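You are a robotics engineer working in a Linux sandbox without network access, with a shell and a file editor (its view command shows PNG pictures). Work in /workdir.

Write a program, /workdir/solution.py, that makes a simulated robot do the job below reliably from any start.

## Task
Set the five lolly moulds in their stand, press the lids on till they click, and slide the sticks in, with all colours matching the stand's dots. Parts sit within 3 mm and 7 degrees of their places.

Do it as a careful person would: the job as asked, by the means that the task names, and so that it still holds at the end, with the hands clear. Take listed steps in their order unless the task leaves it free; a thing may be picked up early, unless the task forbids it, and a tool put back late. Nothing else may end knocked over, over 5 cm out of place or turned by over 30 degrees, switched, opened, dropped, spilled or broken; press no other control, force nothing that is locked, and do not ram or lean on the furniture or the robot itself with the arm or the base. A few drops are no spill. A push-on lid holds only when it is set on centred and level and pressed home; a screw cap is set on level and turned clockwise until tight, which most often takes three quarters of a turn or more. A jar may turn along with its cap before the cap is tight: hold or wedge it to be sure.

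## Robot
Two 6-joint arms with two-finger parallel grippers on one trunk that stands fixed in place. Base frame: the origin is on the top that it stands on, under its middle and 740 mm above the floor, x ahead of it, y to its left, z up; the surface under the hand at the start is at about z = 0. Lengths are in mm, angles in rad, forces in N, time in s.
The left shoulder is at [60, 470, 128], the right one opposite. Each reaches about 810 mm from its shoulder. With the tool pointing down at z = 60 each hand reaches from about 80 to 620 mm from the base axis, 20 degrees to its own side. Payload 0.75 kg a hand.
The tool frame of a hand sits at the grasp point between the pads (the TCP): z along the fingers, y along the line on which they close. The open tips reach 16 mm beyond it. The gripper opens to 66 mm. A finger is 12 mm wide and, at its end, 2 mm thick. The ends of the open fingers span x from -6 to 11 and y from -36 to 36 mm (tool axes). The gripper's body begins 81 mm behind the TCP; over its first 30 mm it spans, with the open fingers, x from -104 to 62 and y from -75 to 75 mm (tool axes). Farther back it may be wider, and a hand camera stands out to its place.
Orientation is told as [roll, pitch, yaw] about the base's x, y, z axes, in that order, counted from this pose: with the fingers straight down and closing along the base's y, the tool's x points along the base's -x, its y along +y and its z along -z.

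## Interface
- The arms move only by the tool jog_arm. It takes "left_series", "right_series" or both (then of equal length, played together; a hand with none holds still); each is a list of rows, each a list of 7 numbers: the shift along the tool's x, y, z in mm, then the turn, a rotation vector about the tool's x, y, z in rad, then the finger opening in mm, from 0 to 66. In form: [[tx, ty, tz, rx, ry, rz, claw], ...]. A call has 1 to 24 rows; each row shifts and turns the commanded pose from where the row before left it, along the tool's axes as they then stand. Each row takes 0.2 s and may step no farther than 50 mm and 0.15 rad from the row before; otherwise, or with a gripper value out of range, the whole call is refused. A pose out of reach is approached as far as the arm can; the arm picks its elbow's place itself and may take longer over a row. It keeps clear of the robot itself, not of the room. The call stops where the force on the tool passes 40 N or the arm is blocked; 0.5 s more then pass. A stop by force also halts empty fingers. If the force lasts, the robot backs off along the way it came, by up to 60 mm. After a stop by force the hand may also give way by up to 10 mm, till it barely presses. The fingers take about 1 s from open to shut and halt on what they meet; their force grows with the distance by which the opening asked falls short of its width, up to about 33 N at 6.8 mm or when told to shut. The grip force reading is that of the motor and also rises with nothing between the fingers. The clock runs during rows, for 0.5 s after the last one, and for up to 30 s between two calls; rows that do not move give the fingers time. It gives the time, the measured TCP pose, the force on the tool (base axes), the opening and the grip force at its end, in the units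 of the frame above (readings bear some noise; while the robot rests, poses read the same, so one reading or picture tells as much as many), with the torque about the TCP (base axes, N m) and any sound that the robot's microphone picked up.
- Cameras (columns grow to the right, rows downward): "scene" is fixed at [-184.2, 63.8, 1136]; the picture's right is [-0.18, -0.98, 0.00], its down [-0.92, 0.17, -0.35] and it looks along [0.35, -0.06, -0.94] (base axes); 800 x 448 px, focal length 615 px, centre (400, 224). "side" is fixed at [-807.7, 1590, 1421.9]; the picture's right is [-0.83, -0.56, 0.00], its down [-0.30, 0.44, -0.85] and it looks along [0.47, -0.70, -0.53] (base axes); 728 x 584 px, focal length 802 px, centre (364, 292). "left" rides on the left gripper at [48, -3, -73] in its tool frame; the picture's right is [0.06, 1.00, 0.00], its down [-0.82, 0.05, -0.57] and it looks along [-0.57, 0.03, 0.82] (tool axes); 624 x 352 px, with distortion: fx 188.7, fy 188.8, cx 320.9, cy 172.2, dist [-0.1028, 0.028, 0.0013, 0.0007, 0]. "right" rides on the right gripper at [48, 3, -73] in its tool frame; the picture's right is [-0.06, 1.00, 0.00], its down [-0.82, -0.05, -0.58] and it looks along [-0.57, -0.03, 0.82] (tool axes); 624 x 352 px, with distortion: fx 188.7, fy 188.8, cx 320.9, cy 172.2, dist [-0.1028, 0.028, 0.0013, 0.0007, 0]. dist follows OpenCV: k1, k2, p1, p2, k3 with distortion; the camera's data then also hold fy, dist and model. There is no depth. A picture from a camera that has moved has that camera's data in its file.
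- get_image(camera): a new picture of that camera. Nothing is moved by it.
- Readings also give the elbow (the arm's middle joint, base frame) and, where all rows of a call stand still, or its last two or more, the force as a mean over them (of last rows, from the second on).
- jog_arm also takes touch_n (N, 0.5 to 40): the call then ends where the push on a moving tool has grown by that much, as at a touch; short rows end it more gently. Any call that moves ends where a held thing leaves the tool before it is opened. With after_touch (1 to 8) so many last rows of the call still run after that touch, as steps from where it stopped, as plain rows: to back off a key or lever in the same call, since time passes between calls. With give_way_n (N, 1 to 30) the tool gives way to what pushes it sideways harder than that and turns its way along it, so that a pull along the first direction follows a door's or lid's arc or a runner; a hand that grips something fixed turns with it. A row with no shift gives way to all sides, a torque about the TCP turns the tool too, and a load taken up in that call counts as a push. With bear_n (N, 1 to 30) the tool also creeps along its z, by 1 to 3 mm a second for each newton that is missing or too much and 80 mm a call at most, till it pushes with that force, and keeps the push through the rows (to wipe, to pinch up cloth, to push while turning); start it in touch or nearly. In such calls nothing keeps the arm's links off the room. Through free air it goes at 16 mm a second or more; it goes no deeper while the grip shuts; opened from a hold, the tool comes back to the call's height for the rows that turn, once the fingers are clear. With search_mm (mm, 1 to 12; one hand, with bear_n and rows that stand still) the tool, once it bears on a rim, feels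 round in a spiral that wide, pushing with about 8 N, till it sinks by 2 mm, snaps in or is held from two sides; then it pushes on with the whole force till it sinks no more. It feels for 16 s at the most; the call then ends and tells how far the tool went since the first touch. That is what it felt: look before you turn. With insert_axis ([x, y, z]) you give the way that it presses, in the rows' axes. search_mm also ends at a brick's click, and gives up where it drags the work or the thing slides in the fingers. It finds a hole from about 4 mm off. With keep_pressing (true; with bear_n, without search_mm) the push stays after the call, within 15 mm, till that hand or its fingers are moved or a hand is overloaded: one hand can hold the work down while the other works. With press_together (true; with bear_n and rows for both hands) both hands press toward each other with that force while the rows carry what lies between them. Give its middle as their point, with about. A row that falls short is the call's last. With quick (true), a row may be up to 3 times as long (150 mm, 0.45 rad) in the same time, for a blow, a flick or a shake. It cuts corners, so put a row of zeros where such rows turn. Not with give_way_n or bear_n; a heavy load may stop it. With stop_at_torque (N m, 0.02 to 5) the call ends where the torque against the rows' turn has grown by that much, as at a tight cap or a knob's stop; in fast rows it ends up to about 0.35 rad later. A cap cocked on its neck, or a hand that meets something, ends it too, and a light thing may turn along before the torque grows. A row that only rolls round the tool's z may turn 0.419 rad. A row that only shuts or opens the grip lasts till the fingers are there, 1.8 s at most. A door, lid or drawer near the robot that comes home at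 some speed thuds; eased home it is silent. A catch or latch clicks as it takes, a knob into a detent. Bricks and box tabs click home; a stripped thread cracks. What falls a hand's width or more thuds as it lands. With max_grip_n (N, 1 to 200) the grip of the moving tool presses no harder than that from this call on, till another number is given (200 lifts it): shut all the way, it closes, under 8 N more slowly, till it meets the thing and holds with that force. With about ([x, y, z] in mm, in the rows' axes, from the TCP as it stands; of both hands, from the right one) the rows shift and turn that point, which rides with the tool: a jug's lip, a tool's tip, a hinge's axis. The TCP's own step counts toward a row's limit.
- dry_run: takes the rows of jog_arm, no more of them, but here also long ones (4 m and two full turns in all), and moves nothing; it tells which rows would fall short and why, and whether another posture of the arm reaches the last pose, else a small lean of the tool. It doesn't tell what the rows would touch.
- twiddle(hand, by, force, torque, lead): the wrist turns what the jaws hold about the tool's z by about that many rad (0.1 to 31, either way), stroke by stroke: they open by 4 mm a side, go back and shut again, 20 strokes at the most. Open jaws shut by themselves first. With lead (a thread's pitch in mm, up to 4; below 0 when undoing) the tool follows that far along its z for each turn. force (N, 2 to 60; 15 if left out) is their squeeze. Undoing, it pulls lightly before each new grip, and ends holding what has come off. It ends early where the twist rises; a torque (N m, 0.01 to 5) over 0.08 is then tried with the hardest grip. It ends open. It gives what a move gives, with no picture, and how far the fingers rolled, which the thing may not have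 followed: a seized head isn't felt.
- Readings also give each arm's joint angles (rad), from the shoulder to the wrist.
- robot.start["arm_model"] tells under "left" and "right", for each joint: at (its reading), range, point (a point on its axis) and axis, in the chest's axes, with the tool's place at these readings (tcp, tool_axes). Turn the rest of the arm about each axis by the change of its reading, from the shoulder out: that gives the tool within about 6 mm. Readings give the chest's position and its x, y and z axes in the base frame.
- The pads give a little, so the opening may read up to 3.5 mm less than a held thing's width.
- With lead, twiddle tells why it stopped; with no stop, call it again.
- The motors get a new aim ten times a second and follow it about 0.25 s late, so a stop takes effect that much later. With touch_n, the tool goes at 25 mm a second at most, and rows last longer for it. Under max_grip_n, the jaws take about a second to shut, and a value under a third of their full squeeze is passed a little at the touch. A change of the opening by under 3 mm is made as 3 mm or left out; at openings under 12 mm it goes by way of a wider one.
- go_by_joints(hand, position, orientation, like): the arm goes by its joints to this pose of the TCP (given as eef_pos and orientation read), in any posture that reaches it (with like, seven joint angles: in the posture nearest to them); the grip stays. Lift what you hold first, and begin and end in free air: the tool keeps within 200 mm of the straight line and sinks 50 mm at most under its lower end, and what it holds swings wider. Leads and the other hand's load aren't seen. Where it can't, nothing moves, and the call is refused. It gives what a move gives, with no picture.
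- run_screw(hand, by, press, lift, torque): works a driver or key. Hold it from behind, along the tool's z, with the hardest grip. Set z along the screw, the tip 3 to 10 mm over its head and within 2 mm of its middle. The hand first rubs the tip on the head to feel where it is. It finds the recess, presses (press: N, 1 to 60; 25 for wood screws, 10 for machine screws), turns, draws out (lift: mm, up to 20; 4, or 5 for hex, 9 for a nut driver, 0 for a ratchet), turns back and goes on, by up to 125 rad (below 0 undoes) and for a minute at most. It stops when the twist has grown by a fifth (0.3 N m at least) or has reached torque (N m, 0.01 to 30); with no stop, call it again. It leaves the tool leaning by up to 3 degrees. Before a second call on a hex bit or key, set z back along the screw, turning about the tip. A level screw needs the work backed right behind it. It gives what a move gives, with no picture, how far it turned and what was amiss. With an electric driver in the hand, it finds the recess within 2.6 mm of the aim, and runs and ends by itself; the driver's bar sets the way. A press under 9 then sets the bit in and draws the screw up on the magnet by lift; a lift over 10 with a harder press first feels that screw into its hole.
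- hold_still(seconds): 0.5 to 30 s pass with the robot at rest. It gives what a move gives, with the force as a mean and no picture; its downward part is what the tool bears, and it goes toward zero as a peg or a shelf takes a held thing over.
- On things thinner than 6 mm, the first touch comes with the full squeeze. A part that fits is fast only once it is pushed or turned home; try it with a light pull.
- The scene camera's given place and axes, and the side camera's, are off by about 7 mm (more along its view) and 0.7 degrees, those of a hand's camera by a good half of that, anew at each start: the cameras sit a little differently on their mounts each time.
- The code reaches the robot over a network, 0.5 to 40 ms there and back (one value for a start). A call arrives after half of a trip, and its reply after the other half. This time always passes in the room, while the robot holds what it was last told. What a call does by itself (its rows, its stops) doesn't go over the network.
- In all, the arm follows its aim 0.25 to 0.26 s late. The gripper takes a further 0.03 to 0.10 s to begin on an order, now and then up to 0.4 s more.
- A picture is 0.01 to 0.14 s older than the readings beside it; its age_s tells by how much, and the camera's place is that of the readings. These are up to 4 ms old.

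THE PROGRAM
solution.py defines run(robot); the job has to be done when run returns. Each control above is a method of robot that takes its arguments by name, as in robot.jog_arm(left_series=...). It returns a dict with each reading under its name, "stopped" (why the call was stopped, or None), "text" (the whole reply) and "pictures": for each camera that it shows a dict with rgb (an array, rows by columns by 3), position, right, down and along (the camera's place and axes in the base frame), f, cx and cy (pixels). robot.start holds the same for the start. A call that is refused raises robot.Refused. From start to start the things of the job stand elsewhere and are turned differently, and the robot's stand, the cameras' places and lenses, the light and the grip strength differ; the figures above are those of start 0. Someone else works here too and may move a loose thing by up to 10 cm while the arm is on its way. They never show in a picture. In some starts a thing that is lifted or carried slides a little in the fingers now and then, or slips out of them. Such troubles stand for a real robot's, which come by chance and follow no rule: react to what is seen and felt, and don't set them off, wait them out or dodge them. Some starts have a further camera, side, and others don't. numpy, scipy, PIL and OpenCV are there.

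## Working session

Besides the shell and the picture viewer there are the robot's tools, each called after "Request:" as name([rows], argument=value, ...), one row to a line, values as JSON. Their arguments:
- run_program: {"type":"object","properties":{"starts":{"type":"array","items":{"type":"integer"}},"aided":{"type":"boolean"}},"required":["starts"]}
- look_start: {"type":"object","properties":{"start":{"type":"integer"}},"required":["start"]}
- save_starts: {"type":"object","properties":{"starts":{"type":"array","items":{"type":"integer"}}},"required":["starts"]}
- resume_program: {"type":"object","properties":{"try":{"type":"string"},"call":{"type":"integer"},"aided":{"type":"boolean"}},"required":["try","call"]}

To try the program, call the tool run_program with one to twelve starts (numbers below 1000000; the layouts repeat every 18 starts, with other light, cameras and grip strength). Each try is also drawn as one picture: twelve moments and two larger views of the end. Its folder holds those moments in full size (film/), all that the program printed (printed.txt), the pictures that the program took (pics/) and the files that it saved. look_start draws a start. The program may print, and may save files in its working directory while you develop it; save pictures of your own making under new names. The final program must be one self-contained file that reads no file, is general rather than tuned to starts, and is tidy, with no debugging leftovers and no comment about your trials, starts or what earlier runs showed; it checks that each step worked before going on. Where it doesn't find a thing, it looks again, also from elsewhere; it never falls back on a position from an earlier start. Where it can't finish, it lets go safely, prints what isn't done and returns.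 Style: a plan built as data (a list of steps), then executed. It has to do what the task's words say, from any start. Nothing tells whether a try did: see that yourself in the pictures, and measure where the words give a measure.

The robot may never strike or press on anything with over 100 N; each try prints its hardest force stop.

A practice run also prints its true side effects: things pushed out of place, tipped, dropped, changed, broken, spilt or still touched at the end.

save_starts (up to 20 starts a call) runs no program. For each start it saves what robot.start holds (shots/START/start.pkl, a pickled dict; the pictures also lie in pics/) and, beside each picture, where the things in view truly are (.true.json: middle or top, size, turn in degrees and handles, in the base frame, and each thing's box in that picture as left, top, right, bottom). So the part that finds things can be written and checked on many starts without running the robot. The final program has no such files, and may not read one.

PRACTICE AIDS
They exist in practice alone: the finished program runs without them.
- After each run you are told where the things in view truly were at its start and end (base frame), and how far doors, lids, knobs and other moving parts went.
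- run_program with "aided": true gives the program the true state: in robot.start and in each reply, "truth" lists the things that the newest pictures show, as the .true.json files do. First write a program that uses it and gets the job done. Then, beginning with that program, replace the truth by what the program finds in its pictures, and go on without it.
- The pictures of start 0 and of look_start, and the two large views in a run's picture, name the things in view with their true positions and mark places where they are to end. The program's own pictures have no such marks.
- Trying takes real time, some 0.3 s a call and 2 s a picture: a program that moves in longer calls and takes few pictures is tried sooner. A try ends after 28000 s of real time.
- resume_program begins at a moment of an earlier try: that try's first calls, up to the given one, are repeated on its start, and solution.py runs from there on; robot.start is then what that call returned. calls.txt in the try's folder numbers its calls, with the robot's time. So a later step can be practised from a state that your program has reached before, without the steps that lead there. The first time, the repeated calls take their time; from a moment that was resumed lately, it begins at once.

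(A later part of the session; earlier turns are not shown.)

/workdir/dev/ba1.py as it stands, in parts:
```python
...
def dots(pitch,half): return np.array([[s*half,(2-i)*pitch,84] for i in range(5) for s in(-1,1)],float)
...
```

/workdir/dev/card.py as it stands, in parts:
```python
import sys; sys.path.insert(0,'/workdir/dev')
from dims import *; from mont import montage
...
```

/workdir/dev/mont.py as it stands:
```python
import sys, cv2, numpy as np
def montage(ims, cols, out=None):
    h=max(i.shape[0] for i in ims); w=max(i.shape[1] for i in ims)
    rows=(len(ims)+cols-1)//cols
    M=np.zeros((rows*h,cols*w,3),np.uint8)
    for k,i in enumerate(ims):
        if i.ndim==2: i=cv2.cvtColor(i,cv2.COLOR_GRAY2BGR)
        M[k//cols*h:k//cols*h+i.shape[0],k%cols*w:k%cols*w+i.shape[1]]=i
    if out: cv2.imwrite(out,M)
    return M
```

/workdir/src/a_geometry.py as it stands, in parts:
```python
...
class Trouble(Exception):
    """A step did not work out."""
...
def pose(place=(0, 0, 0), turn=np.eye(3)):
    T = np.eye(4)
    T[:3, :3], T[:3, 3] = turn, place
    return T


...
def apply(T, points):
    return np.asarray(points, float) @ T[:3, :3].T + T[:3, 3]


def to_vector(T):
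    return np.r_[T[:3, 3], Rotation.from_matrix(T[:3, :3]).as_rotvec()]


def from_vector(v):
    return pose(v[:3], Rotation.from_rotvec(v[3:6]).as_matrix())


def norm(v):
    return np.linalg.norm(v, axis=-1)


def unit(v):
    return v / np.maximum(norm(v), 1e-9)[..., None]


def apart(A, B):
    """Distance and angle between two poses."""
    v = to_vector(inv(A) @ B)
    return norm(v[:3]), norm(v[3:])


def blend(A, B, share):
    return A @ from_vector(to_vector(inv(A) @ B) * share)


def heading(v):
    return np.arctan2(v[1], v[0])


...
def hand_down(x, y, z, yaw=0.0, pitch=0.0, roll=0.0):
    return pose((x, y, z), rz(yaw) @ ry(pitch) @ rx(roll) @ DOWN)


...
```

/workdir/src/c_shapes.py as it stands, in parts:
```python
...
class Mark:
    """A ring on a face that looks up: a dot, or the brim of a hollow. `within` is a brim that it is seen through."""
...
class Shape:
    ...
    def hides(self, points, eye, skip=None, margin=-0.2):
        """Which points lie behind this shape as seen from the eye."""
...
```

View /workdir/v/a.png

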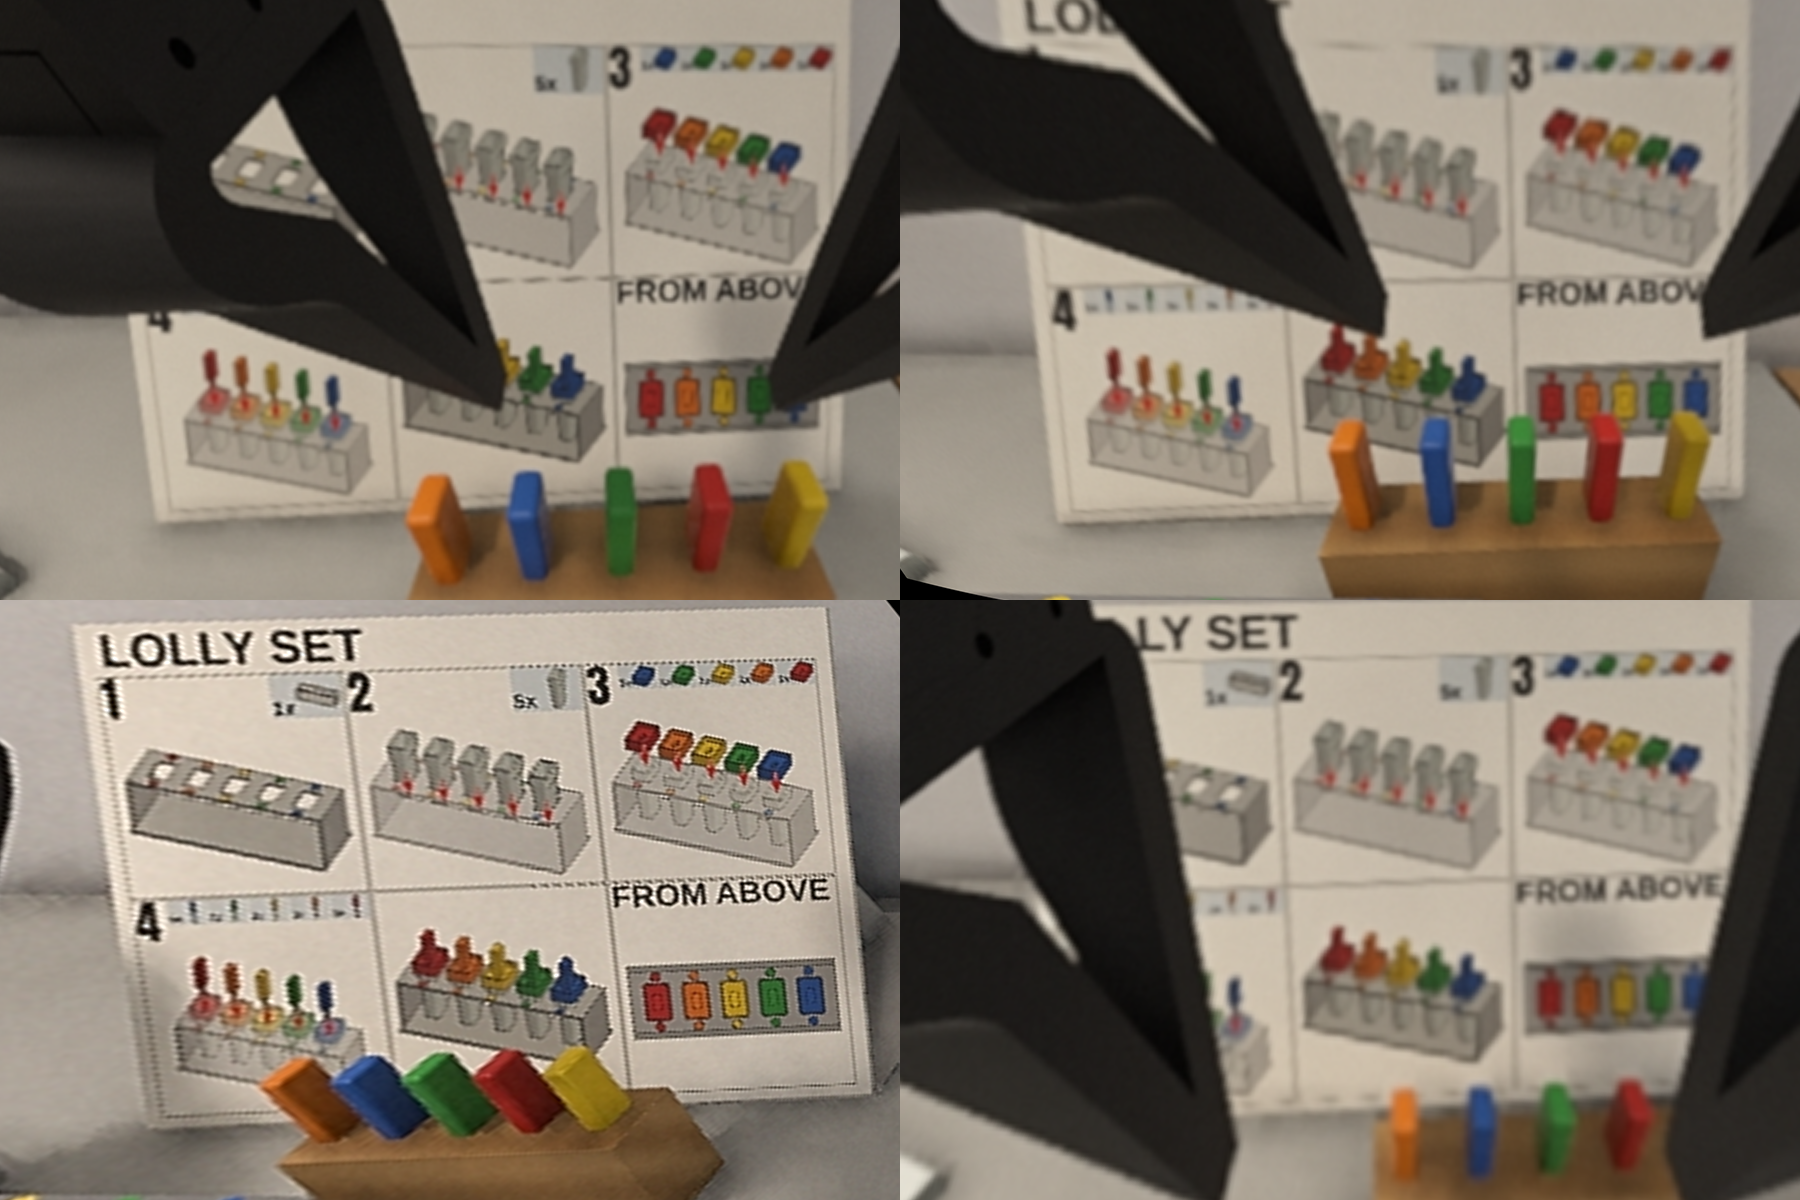

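```bash
cd /workdir; cat > src/b_arm.py <<'E'


# ---------------------------------------------------------------- the arms

MIRROR = {"right": 1, "left": -1}
SHOULDER = np.array([60.0, -470.0, 128.0])
UPPER_ARM, FOREARM, HAND = np.array([60.0, 0.0, 300.0]), 300.0, 199.7
LOWEST = np.array([-3.05, -1.81, 0.04, -3.05, -1.83, -3.05])
HIGHEST = np.array([3.05, 1.22, 3.10, 3.05, 2.19, 3.05])
FRICTION = np.array([0.006, 0.011, 0.0095, 0.004, 0.003, 0.006])   # by how much a moving joint trails its aim
SAG = np.array([0.0, 0.016, 0.009, 0.0, -0.001, 0.0])              # by how much it hangs below its aim
OPEN = 66.0


def shoulder(side):
    return SHOULDER * [1, MIRROR[side], 1]


def forward(side, q):
    s = MIRROR[side]
    R = rz(s * q[0]) @ ry(q[1])
    place = shoulder(side) + R @ UPPER_ARM
    R = R @ ry(q[2])
    place = place + FOREARM * R[:, 2]
    R = R @ rz(s * q[3]) @ ry(q[4]) @ rz(s * q[5])
    return pose(place + HAND * R[:, 2], R)


def inverse(side, T):
    """Joint angles for a tool pose, elbow up and wrist bent down; None where it is out of reach."""
    s = MIRROR[side]
    wrist = T[:3, 3] - HAND * T[:3, 2] - shoulder(side)
    out, upper, crook = np.hypot(*wrist[:2]), norm(UPPER_ARM), np.arctan2(UPPER_ARM[0], UPPER_ARM[2])
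    cosine = (wrist @ wrist - upper ** 2 - FOREARM ** 2) / (2 * upper * FOREARM)
    if abs(cosine) > 1:
        return None
    bend = np.arccos(cosine)
    lift = np.arctan2(out, wrist[2]) - np.arctan2(FOREARM * np.sin(bend), upper + FOREARM * cosine) - crook
    W = (rz(heading(wrist)) @ ry(lift + bend + crook)).T @ T[:3, :3]
    return np.array([s * heading(wrist), lift, bend + crook, s * np.arctan2(W[1, 2], W[0, 2]),
                     np.arccos(np.clip(W[2, 2], -1, 1)), s * np.arctan2(W[2, 1], -W[2, 0])])


def jacobian(side, q, point=(0, 0, 0)):
    """How a point of the tool moves and turns (base axes) with each joint."""
    T = forward(side, q)
    columns = []
    for step in np.eye(6) * 1e-5:
        N = forward(side, q + step)
        spin = N[:3, :3] @ T[:3, :3].T
        columns.append(np.r_[apply(N, point) - apply(T, point), spin[2, 1], spin[0, 2], spin[1, 0]] / 1e-5)
    return np.array(columns).T


def read_tool(reply, side):
    roll, pitch, yaw = reply[side + "_orientation"]
    return hand_down(*reply[side + "_eef_pos"], yaw, pitch, roll)


def read_camera(picture):
    axes = np.c_[picture["right"], picture["down"], picture["along"]]
    return pose(picture["position"], Rotation.from_matrix(axes).as_matrix())


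class Arm:
    """One arm. It is told true poses, and makes up for its joints' offsets, sag and friction."""

    def __init__(self, robot, side):
        self.robot, self.side = robot, side
        self.offsets = np.zeros(6)                  # true joint angles less the read ones
        self.given_mount = inv(read_tool(robot.start, side)) @ read_camera(robot.start["pictures"][side])
        self.mount = self.given_mount               # the camera's true pose on the tool
        self.read_bias = np.zeros(6)                # joint angles by the pictures' data less those by the readings
        self.trim, self.way = -SAG, np.zeros(6)     # mean aim less reading; which way each joint last went
        self.opening, self.heard, self.read = OPEN, [], None
        self.white = np.ones(3)
        self.note(robot.start)
        self.aim = self.read + self.trim

    @property
    def joints(self):
        return self.read + self.offsets

    @property
    def tool(self):
        return forward(self.side, self.joints)

    def note(self, reply):
        read = inverse(self.side, read_tool(reply, self.side))
        if read is None or reply[self.side + "_joint angles"][3] < 0.45:
            read = np.delete(reply[self.side + "_joint angles"], 2)
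        self.read = read + self.read_bias
        self.width, self.grip_force = reply[self.side + "_width"], reply[self.side + "_grip_force"]
        self.heard += [line for line in reply["text"].splitlines() if line.startswith("sound")]
        self.reply = reply

    def solve(self, T, margin=0.05):
        """True joint angles for a tool pose, or None if they are not well within the arm's range."""
        q = inverse(self.side, T)
        if q is None or q[2] < 0.4 or q[4] < 0.25:
            return None
        read = q - self.offsets
        return q if np.all(read > LOWEST + margin) and np.all(read < HIGHEST - margin) else None

    def reset_aim(self):
        """Aim at where the arm is, by a call that takes its aim whole instead of as a step."""
        self.aim, self.way = np.clip(self.read + self.trim, LOWEST, HIGHEST), np.zeros(6)
        self.aim[2] = max(self.aim[2], 0.35)
        T = forward(self.side, self.aim)
        self.note(self.robot.go_by_joints(
            hand=self.side, position=T[:3, 3].tolist(), like=np.insert(self.aim, 2, 0.0).tolist(),
            orientation=Rotation.from_matrix(T[:3, :3] @ DOWN).as_euler("xyz").tolist()))

    def send(self, aims, rest=0, **options):
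        """Go through these aims, in rows that the robot accepts. Tells why it was stopped, if it was."""
        rows, last = [], self.aim
        for aim in aims:
            distance, angle = apart(forward(self.side, last), forward(self.side, aim))
            parts = int(max(distance / 44, angle / 0.13)) + 1
            poses = [forward(self.side, last + (aim - last) * k / parts) for k in range(parts + 1)]
            rows += [to_vector(inv(A) @ B).tolist() + [self.opening] for A, B in zip(poses, poses[1:])]
            last = aim
        rows += [[0.0] * 6 + [self.opening]] * rest
        self.aim = last
        for first in range(0, len(rows), 24):
            self.note(self.robot.jog_arm(**{self.side + "_series": rows[first:first + 24]}, **options))
            if self.reply["stopped"]:
                return self.reply["stopped"]
        return None

    def aims_along(self, path):
        aims, last = [], self.joints
        for q in path:
            self.way = np.where(np.abs(q - last) > 0.0012, np.sign(q - last), self.way)
            last = np.where(np.abs(q - last) > 0.0012, q, last)
            aims.append(q - self.offsets + self.trim + FRICTION * self.way)
        return aims

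    def follow(self, path, rest=0, free=True):
        """Go through these true joint angles. In free air, what is left between aim and reading is learnt."""
        before = self.read
        stopped = self.send(self.aims_along(path), rest)
        if stopped:
            self.reset_aim()
            raise Trouble(f"the {self.side} arm was stopped: {stopped}")
        if free:
            lead = self.aim - self.read
            moved = np.abs(self.read - before) > 0.002
            self.trim = np.where(moved, 0.3 * self.trim + 0.7 * (lead - FRICTION * self.way), self.trim)
            self.trim = np.clip(self.trim, lead - FRICTION, lead + FRICTION)

    def line_to(self, T, pace=30.0):
        distance, angle = apart(self.tool, T)
        count = int(max(distance / pace, angle * 350 / pace)) + 1
        path = [inverse(self.side, blend(self.tool, T, k / count)) for k in range(1, count + 1)]
        if any(q is None for q in path) or np.abs(np.diff([self.joints] + path, axis=0)).max() > 1:
            raise Trouble(f"the {self.side} arm cannot go straight there")
        return path

    def move(self, T, pace=30.0, rest=0, free=True):
        self.follow(self.line_to(T, pace), rest, free)

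    def settle(self, T, within=1.0, point=(0, 0, 0), tries=6):
        """Bring a point of the tool to its place. The light wrist joints take up what the heavy ones stick short of."""
        for _ in range(tries):
            miss = np.r_[apply(T, point) - apply(self.tool, point),
                         Rotation.from_matrix(T[:3, :3] @ self.tool[:3, :3].T).as_rotvec()]
            if norm(miss[:3] * [1, 1, 0.4]) < within and norm(miss[3:]) < 0.008 + 0.008 * within:
                return
            J = jacobian(self.side, self.joints, point)
            step = np.linalg.lstsq(J, miss, rcond=None)[0]
            loose = np.abs(step) > [0.003, 0.004, 0.004, 0, 0, 0]
            weights = np.array([1, 1, 0.3, 40, 40, 40])
            step = np.zeros(6)
            step[loose] = np.linalg.lstsq(J[:, loose] * weights[:, None], miss * weights, rcond=None)[0]
            self.nudge(step)

    def nudge(self, step):
        """Move the joints by small steps, each from the edge of its friction."""
        go = np.abs(step) > 0.0008
        self.way = np.where(go, np.sign(step), self.way)
        before = self.read
        stopped = self.send([np.where(go, self.read + step + self.trim + FRICTION * self.way, self.aim)])
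        if stopped:
            self.reset_aim()
            raise Trouble(f"the {self.side} arm was stopped: {stopped}")
        lead = self.aim - self.read
        self.trim = np.where(np.abs(self.read - before) > 0.001, 0.3 * self.trim + 0.7 * (lead - FRICTION * self.way), self.trim)
        self.trim = np.clip(self.trim, lead - FRICTION, lead + FRICTION)

    def grip(self, opening, **options):
        self.opening = float(opening)
        self.send([], rest=1, **options)

    def look(self):
        picture = self.robot.get_image(camera=self.side)["pictures"][self.side]
        read = inverse(self.side, read_camera(picture) @ inv(self.given_mount))
        if read is not None and np.abs(read - self.read).max() < 0.02:
            self.read_bias = self.read_bias + 0.6 * (read - self.read)
            self.read = read
        return View(picture, self)
E
cat > src/d_vision.py <<'E'


# ---------------------------------------------------------------- pictures

HUES = {"red": 0.0, "orange": 25.0, "yellow": 47.0, "green": 122.0, "blue": 220.0}
HUE_LIMITS = (-40.0, 11.0, 36.0, 75.0, 170.0, 260.0)
FINGER = np.array([(x, y, z) for z, xs, ys in ((16, (-5, 8), (0, 2.5)), (-38, (-30, 24), (3, 24)), (-55, (-32, 29), (5, 27)))
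                   for x in xs for y in ys], float)    # corners of a finger, from its tip's inner face


def name_hue(hue):
    index = np.searchsorted(HUE_LIMITS, (hue + 60) % 360 - 60) - 1
    return list(HUES)[index] if 0 <= index < len(HUES) else None


def white_balance(pictures):
    """Gains that make the commonest near-grey tone of these pictures grey."""
    pixels = np.concatenate([p[:130:4, ::4].reshape(-1, 3) for p in pictures]).astype(float)
    pixels = np.log(pixels[(pixels.min(1) > 45) & (pixels.max(1) < 250)])
    tints, cast = pixels - pixels.mean(1, keepdims=True), np.zeros(3)
    for reach in (0.25, 0.15, 0.08, 0.05):
        near = norm(tints - cast) < reach
        cast = np.median(tints[near], axis=0) if near.any() else cast
    return np.exp(-cast)


class View:
    """A hand camera's picture, with where the camera truly was."""

    def __init__(self, picture, arm):
        self.raw, self.read, self.side, self.width = picture["rgb"], arm.read, arm.side, arm.width
        self.focal = np.array([picture["f"], picture.get("fy", picture["f"])])
        self.centre = np.array([picture["cx"], picture["cy"]]) - 0.5
        self.lens = np.array(picture.get("dist", np.zeros(5)), float)
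        self.size = np.array(self.raw.shape[1::-1])
        self.update(arm)

    def update(self, arm):
        """Take over the arm's newest calibration."""
        self.tool = forward(self.side, self.read + arm.offsets)
        self.camera = self.tool @ arm.mount
        self.eye = self.camera[:3, 3]
        self.rgb = cv2.GaussianBlur(self.raw.astype(np.float32) * arm.white.astype(np.float32), (0, 0), 0.6)
        self.hue, _, self.value = cv2.split(cv2.cvtColor(self.rgb, cv2.COLOR_RGB2HSV))
        self.strength = (self.value - self.rgb.min(2)) / (self.value + 15)
        self.clear = np.ones(self.raw.shape[:2], np.uint8)
        for s in (1, -1):
            corners = (FINGER + [0, self.width / 2, 0]) * [1, s, 1]
            share = np.linspace(0, 1, 9)[:, None, None]
            lines = (corners[:-4] + share * (corners[4:] - corners[:-4])).reshape(-1, 3)
            pixels = self.lens_map(apply(inv(arm.mount), lines), limit=2.6)
            cv2.fillConvexPoly(self.clear, cv2.convexHull(pixels.astype(np.int32)), 0)
        self.clear = cv2.erode(self.clear, np.ones((5, 5), np.uint8), borderValue=0)

    def lens_map(self, points, limit=3.0):
        xy = points[..., :2] / np.maximum(points[..., 2:], 1e-3)
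        xy = xy * np.minimum(1, limit / np.maximum(norm(xy), 1e-9))[..., None]
        x, y = xy[..., 0], xy[..., 1]
        k1, k2, p1, p2, k3 = self.lens
        r2 = x * x + y * y
        gain = 1 + r2 * (k1 + r2 * (k2 + r2 * k3))
        bent = np.stack([x * gain + 2 * p1 * x * y + p2 * (r2 + 2 * x * x), y * gain + p1 * (r2 + 2 * y * y) + 2 * p2 * x * y], -1)
        return bent * self.focal + self.centre

    def project(self, points):
        return self.lens_map(apply(inv(self.camera), points))

    def rays(self, pixels):
        K = np.array([[self.focal[0], 0, self.centre[0]], [0, self.focal[1], self.centre[1]], [0, 0, 1]])
        xy = cv2.undistortPointsIter(np.asarray(pixels, float).reshape(-1, 1, 2), K, self.lens, None, None, (3, 40, 1e-7))
        return unit(np.c_[xy[:, 0], np.ones(len(xy))]) @ self.camera[:3, :3].T

    def at_height(self, pixels, z):
        rays = self.rays(pixels)
        return self.eye + rays * ((z - self.eye[2]) / np.minimum(rays[:, 2], -0.05))[:, None]

    def sample(self, image, pixels, how=cv2.INTER_LINEAR):
        flat = np.asarray(pixels, np.float32).reshape(-1, 2)
        padded = np.resize(flat, (-(-len(flat) // 1024) or 1, 1024, 2))
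        values = cv2.remap(image, padded, None, how)
        return values.reshape(-1, *image.shape[2:])[:len(flat)].reshape(np.shape(pixels)[:-1] + image.shape[2:])

    def shows(self, pixels):
        return self.sample(self.clear, pixels, cv2.INTER_NEAREST) > 0

    def tint(self, colour):
        """How much each pixel is of this colour, from 0 to 1."""
        index = list(HUES).index(colour)
        hue = (self.hue + 60) % 360 - 60
        inside = np.minimum(hue - HUE_LIMITS[index], HUE_LIMITS[index + 1] - hue)
        return (np.clip(0.7 + inside / 8, 0, 1) * np.clip((self.strength - 0.15) / 0.2, 0, 1)).astype(np.float32)

    def outline(self, shape, T, behind=()):
        """The shape's edges that show, with their pixels and their outward normals in the picture."""
        edges = shape.edges(apply(inv(T), self.eye))
        points = apply(T, edges.points)
        pixels = self.project(points)
        seen = self.shows(pixels)
        for other, place in behind:
            seen[seen] = ~other.hides(apply(inv(place), points[seen]), apply(inv(place), self.eye), margin=1.2)
        edges, points, pixels = Edges(*(column[seen] for column in edges)), points[seen], pixels[seen]
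        along, out = (self.project(points + 0.1 * v @ T[:3, :3].T) - pixels for v in (edges.tangents, edges.outward))
        normals = unit(along[:, ::-1] * [1, -1])
        normals *= np.where(np.sum(normals * out, 1) < 0, -1, 1)[:, None]
        return edges, pixels, normals, np.minimum(norm(along) * 10, 1)

    def find_edges(self, pixels, normals, reach, outer, tint):
        """How far along each normal the likeliest edge lies, and how plain it is."""
        steps = np.arange(-np.ceil(reach) - 2, np.ceil(reach) + 2.1, 0.5)
        lines = pixels[:, None] + steps[None, :, None] * normals[:, None]
        profile = self.sample(self.rgb, lines, cv2.INTER_CUBIC)
        change = profile[:, 2:] - profile[:, :-2]
        grey = change.mean(2, keepdims=True)
        slope = norm(grey + 1.8 * (change - grey))
        contrast = slope / (profile[:, 1:-1].mean(2) + 40)
        before, here, after = slope[:, 2:-4], slope[:, 3:-3], slope[:, 4:-2]
        plain = np.clip((contrast[:, 3:-3] - 0.015) / 0.07, 0, 1) * ((here >= before) & (here > after))
        plain *= self.shows(lines[:, 4:-4])
        if tint is not None:
            share = self.sample(tint, lines)
            drop = np.clip(1.5 * (share[:, :-8] - share[:, 8:]), 0.15, 1)
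            plain *= np.where(outer[:, None], drop, np.clip(share[:, :-8] + share[:, 8:], 0.15, 1))
        score = plain * (1 + np.minimum(contrast[:, 3:-3], 0.5)) * np.exp(-(steps[4:-4] / reach) ** 2)
        best = (np.arange(len(pixels)), score.argmax(1))
        curve = np.minimum(before[best] - 2 * here[best] + after[best], -1e-6)
        return steps[4:-4][best[1]] + np.clip(0.25 * (before[best] - after[best]) / curve, -0.3, 0.3), plain[best]


Fit = namedtuple("Fit", "pose match count spread")


def fit(shape, guess, views, leeway, reaches=(5, 3, 2, 1.5), colour=None, behind=(), frame=None, start=None):
    """Fit a shape's edges to pictures.

    `leeway` is how far the pose may be from `guess`, along and about the axes of `frame` (its own if not given).
    The result tells the share of the edges that were found, their number, and the pose's covariance.
    """
    frame = guess if frame is None else frame
    leeway = np.maximum(leeway, 1e-5)
    tints = [colour and view.tint(colour) for view in views]
    change = np.zeros(6) if start is None else to_vector(inv(frame) @ start @ inv(guess) @ frame)
    placed = lambda c: frame @ from_vector(c) @ inv(frame) @ guess
    match, count, normal = 0.0, 0, np.eye(6)
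    for reach in reaches:
        T, slopes, gaps, plains, weights = placed(change), [], [], [], []
        for view, tint in zip(views, tints):
            edges, pixels, normals, weight = view.outline(shape, T, behind)
            if len(pixels):
                gap, plain = view.find_edges(pixels, normals, reach, edges.outer, tint)
                moved = [view.project(apply(placed(change + step), edges.points)) for step in np.diag(leeway) * 0.01]
                slopes.append(np.stack([np.sum((m - pixels) * normals, 1) for m in moved], 1) * 100)
                gaps.append(gap), plains.append(plain), weights.append(weight)
        if not slopes:
            return Fit(T, 0.0, 0, np.diag(leeway ** 2))
        slopes, gaps, plains, weights = map(np.concatenate, (slopes, gaps, plains, weights))
        step = np.zeros(6)
        for scale in reach * np.array([1, 0.7, 0.5, 0.4, 0.35, 0.35]):
            trust = weights * plains / (1 + ((gaps - slopes @ step) / scale) ** 2) ** 2
            normal = slopes.T @ (slopes * trust[:, None]) + np.eye(6)
            step = np.linalg.solve(normal, slopes.T @ (trust * gaps) - change / leeway)
        change = change + step * leeway
        count = weights.sum()
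        match = np.sum(weights * np.minimum(2 * plains, 1) * (np.abs(gaps - slopes @ step) < 1.0)) / count
    return Fit(placed(change), match, count, np.linalg.inv(normal) * np.outer(leeway, leeway))


def leeway(across, up=0.0, turn=0.0, lean=0.0):
    return np.array([across, across, up, lean, lean, turn])
E
cat > src/e_stand.py <<'E'


# ---------------------------------------------------------------- the stand, and calibrating by its dots

STAND_TOP = 84.0
SLOTS = np.array([100.0, 50.0, 0.0, -50.0, -100.0])
DOT_RADIUS = 5.8
DOTS = np.array([(x, y, STAND_TOP) for y in SLOTS for x in (-34.5, 34.5)])
DOT_MARKS = [Mark((DOT_RADIUS, DOT_RADIUS, DOT_RADIUS, STAND_TOP), dot[:2], 1.2) for dot in DOTS]
SLOT_MARKS = [Mark((21.75, 12.75, 4.6, STAND_TOP), (0, y), 2.5) for y in SLOTS]

Spot = namedtuple("Spot", "pixel hue place")


def find_spots(view):
    """Round patches of colour that would be about a dot's size at the height of the stand's top."""
    spots = []
    for level in (0.2, 0.33, 0.45):
        count, labels, boxes, _ = cv2.connectedComponentsWithStats(((view.strength > level) & (view.value > 45)).astype(np.uint8))
        for k in range(1, count):
            x, y, w, h, area = boxes[k]
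            if not 10 < area < 1500 or min(x, y) < 4 or x + w + 4 > view.size[0] or y + h + 4 > view.size[1]:
                continue
            window = np.s_[y - 4:y + h + 4, x - 4:x + w + 4]
            core = (labels[window] == k).astype(np.uint8)
            near, around = (cv2.dilate(core, np.ones((n, n), np.uint8)) > 0 for n in (5, 7))
            if not view.clear[window][near].all():
                continue
            tone = view.rgb[window] - view.rgb[window].mean(2, keepdims=True)
            inner = (core > 0) & (view.strength[window] >= np.median(view.strength[window][core > 0]))
            ground = np.median(tone[around & ~near], axis=0)
            own = np.median(tone[inner], axis=0) - ground
            share = np.clip((tone[near] - ground) @ own / (own @ own + 1e-6), 0, 1)
            pixels = np.argwhere(near)[:, ::-1] + [x - 4, y - 4]
            if share.sum() < 8:
                continue
            middle = share @ pixels / share.sum()
            places = view.at_height(np.r_[[middle], pixels[share > 0.5]], STAND_TOP)
            radii = 2 * np.sqrt(np.abs(np.linalg.eigvalsh(np.cov(places[1:, :2].T)))) if len(places) > 4 else np.zeros(2)
            if 0.7 * DOT_RADIUS < radii[0] and radii[1] < min(1.45 * DOT_RADIUS, 1.45 * radii[0]) \
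                    and all(norm(middle - spot.pixel) > 4 for spot in spots):
                hue = np.median((view.hue[window][inner] + 60) % 360 - 60)
                spots.append(Spot(middle, hue, places[0]))
    return spots


def match_dots(spots, hues=None):
    """The stand's pose and which spot is which dot, from a pair of like spots and those that line up with it.

    Without the slots' hues, every slot has to show a dot.
    """
    places, seen = np.array([spot.place for spot in spots]), np.array([spot.hue for spot in spots])
    best = (0, None, {})
    for a in range(len(spots)):
        for b in range(len(spots)):
            span = places[b] - places[a]
            if span[0] <= 0 or not 55 < norm(span) < 85 or abs(seen[a] - seen[b]) > 14:
                continue
            for slot in range(len(SLOTS)):
                R, size = rz(heading(span)), norm(span) / (DOTS[1, 0] - DOTS[0, 0])
                expected = places[a] + size * (DOTS - DOTS[2 * slot]) @ R.T
                gaps = norm(expected[:, None] - places[None]) / (5 + 0.13 * norm(expected - places[a]))[:, None]
                if hues is not None:
                    gaps += np.abs(np.repeat(hues, 2)[:, None] - seen[None]) > np.where(seen < 80, 12, 35)
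                pairs = {dot: spots[k] for dot, k in enumerate(gaps.argmin(1)) if gaps[dot, k] < 1}
                score = len(pairs) - gaps.min(1)[list(pairs)].sum() / 4
                if score > best[0] and (hues is not None or len({dot // 2 for dot in pairs}) == len(SLOTS)):
                    middle = np.mean([spot.place - R @ DOTS[dot] for dot, spot in pairs.items()], axis=0)
                    best = (score, pose(middle * [1, 1, 0], R), pairs)
    return best[1:] if len(best[2]) >= (7 if hues is None else 4) else (None, {})


def calibrate(arm, sightings, stand, stand_leeway):
    """Find the arm's joint offsets, its camera's mount and the stand's pose from views of the dots.

    Gives the stand's pose and the median miss in pixels.
    """
    scale = np.r_[np.full(6, 0.05), np.full(3, 4.0), np.full(3, 0.006), stand_leeway]

    def unpack(values):
        values = values * scale
        return values[:6], from_vector(values[6:12]) @ arm.given_mount, stand @ pose((*values[12:14], 0), rz(values[14]))

    def misses(values):
        offsets, mount, place = unpack(values)
        found = [view.lens_map(apply(inv(forward(arm.side, view.read + offsets) @ mount) @ place, DOTS[list(pairs)]))
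                 - [spot.pixel for spot in pairs.values()] for view, pairs in sightings]
        return np.r_[np.concatenate(found).ravel(), 0.2 * values]

    values = np.r_[arm.offsets / scale[:6], np.zeros(9)]
    for loss, tolerance in (("soft_l1", 2.0), ("cauchy", 0.5)):
        values = least_squares(misses, values, loss=loss, f_scale=tolerance, max_nfev=40).x
    arm.offsets, arm.mount, place = unpack(values)
    for view, _ in sightings:
        view.update(arm)
    return place, np.median(np.abs(misses(values)[:-len(values)]))
E
cat > dev/core.py <<'E'
import glob,sys,pickle,os,time
sys.path.insert(0,'/workdir/dev')
for f in sorted(glob.glob('/workdir/src/*.py')): exec(compile(open(f).read(),f,'exec'),globals())
from mont import montage
np.set_printoptions(precision=3,suppress=True,linewidth=200)
def draw(view,items,size=480,pad=10,behind=(),full=False,label=''):
    """items: list of (shape,T)"""
    U=[view.outline(s,T,behind) for s,T in items]; u=np.concatenate([x[1] for x in U]) if U else np.zeros((0,2))
    if full or len(u)==0: k=size/352; A=np.array([[k,0,0],[0,k,0]],float); wh=(int(624*k),size)
    else: c=(u.min(0)+u.max(0))/2; w=(u.max(0)-u.min(0)).max()+2*pad; k=size/w; A=np.array([[k,0,size/2-k*c[0]],[0,k,size/2-k*c[1]]]); wh=(size,size)
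    src=view.raw[:,:,::-1].copy(); edge=cv2.dilate(view.clear,np.ones((3,3),np.uint8))-view.clear; src[edge>0]=(src[edge>0]*.5+[100,0,100]).astype(np.uint8)
    im=cv2.warpAffine(src,A,wh,flags=cv2.INTER_CUBIC)
    for e,u,n,w in U:
        for a,o in zip(u@A[:,:2].T+A[:,2],e.outer): cv2.circle(im,tuple(np.round(a*8).astype(int).tolist()),7 if full else 9,(0,255,0) if o else (255,255,0),-1,cv2.LINE_AA,3)
    cv2.putText(im,str(label),(5,size-8),0,.55,(0,0,0),4); cv2.putText(im,str(label),(5,size-8),0,.55,(0,255,255),1)
    return im
class Fake: pass
def fake_arm(side,pic,T,width=66):
    a=Fake(); a.side=side; a.given_mount=a.mount=inv(T)@read_camera(pic); a.offsets=np.zeros(6); a.white=np.ones(3); a.width=width; a.read=inverse(side,T); return a
E
cat > dev/t1.py <<'E'
exec(open('/workdir/dev/core.py').read())
ims=[]
for s in range(18):
    st=pickle.load(open(f'shots/{s}/start.pkl','rb')); p=st['pictures']['right']; a=fake_arm('right',p,read_tool(st,'right')); a.white=white_balance([p['rgb']])
    t=time.time(); v=View(p,a); sp=find_spots(v); S,pairs=match_dots(sp) if sp else (None,{})
    print(s,a.white,len(sp),len(pairs),None if S is None else to_vector(S)[[0,1,5]],[int(pairs[k].hue) for k in sorted(pairs)],'%.2f'%(time.time()-t),to_vector(a.mount))
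    im=draw(v,[],352,full=True,label=s)
    for x in sp: cv2.circle(im,tuple(x.pixel.round().astype(int).tolist()),8,(0,255,0) if any(x is y for y in pairs.values()) else (0,0,255),1)
    ims.append(im)
montage(ims[:9],3,'v/a.png')
E
python3 dev/t1.py
```

```text
0 [0.972 0.982 1.049] 9 9 [ 314.057 -197.456   -0.014] [1, 26, 26, 47, 48, 126, 122, 223, 221] 0.04 [ 47.842   2.04  -73.306  -0.469  -0.496   1.574]
1 [0.953 0.994 1.057] 5 0 None [] 0.03 [ 48.444   2.79  -72.808  -0.469  -0.498   1.575]
2 [0.941 0.99  1.074] 11 10 [ 311.041 -193.05     0.093] [1, 1, 26, 25, 51, 50, 120, 121, 222, 221] 0.03 [ 48.399   2.498 -72.914  -0.469  -0.5     1.572]
3 [0.92  0.981 1.109] 11 10 [ 306.22  -153.622   -0.066] [1, 1, 35, 32, 66, 65, 121, 122, 220, 220] 0.03 [ 48.667   2.903 -72.943  -0.469  -0.497   1.576]
4 [0.896 0.983 1.135] 7 7 [ 345.758 -232.869    0.1  ] [1, 27, 50, 120, 121, 221, 220] 0.04 [ 48.277   3.444 -72.86   -0.468  -0.496   1.576]
5 [0.891 0.976 1.15 ] 6 0 None [] 0.04 [ 48.172   3.89  -72.868  -0.469  -0.499   1.572]
6 [0.994 1.015 0.992] 9 9 [ 373.377 -181.11    -0.038] [2, 25, 26, 48, 48, 122, 121, 221, 220] 0.04 [ 47.485   1.722 -72.946  -0.467  -0.496   1.575]
7 [0.957 0.991 1.054] 10 10 [ 321.736 -162.789   -0.037] [1, 1, 24, 24, 47, 47, 122, 121, 222, 222] 0.04 [ 48.72    2.293 -72.955  -0.47   -0.497   1.575]
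8 [0.945 0.988 1.07 ] 7 7 [ 360.297 -222.703   -0.004] [1, 26, 48, 120, 122, 220, 221] 0.03 [ 47.714   3.866 -72.781  -0.469  -0.499   1.575]
9 [0.941 0.976 1.089] 7 7 [ 346.991 -170.161    0.043] [1, 1, 26, 26, 48, 121, 221] 0.03 [ 48.275   3.335 -73.055  -0.469  -0.496   1.574]
10 [0.958 0.994 1.049] 10 10 [ 296.097 -253.766    0.028] [0, 1, 25, 26, 48, 48, 122, 121, 221, 221] 0.04 [ 48.517   2.24  -72.751  -0.469  -0.497   1.575]
11 [0.933 0.986 1.087] 11 10 [ 328.735 -171.554    0.006] [2, 2, 25, 25, 48, 48, 122, 119, 222, 221] 0.04 [ 48.423   2.172 -72.961  -0.47   -0.497   1.573]
12 [0.979 0.982 1.04 ] 8 8 [ 348.891 -176.638    0.007] [1, 1, 27, 26, 52, 122, 220, 220] 0.03 [ 48.471   1.644 -72.852  -0.469  -0.499   1.574]
13 [0.976 0.971 1.055] 7 7 [ 354.07  -174.777    0.02 ] [1, 22, 46, 121, 121, 223, 223] 0.03 [ 48.904   3.321 -72.568  -0.47   -0.499   1.574]
14 [0.966 0.978 1.059] 8 8 [ 349.689 -177.614   -0.008] [1, 1, 26, 48, 122, 122, 221, 220] 0.03 [ 46.89    3.411 -70.992  -0.468  -0.5     1.576]
15 [0.925 0.989 1.094] 11 10 [ 305.161 -268.295   -0.012] [1, 1, 31, 29, 67, 59, 120, 121, 222, 221] 0.03 [ 47.023   3.336 -72.766  -0.468  -0.498   1.576]
16 [0.973 0.987 1.041] 11 10 [ 342.264 -219.851    0.02 ] [1, 1, 27, 26, 49, 48, 122, 122, 221, 221] 0.03 [ 46.987   3.691 -72.92   -0.466  -0.499   1.575]
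17 [0.971 0.984 1.046] 7 7 [ 345.29  -221.02     0.091] [2, 1, 26, 48, 120, 221, 221] 0.03 [ 48.27    4.07  -73.091  -0.47   -0.498   1.574]
```

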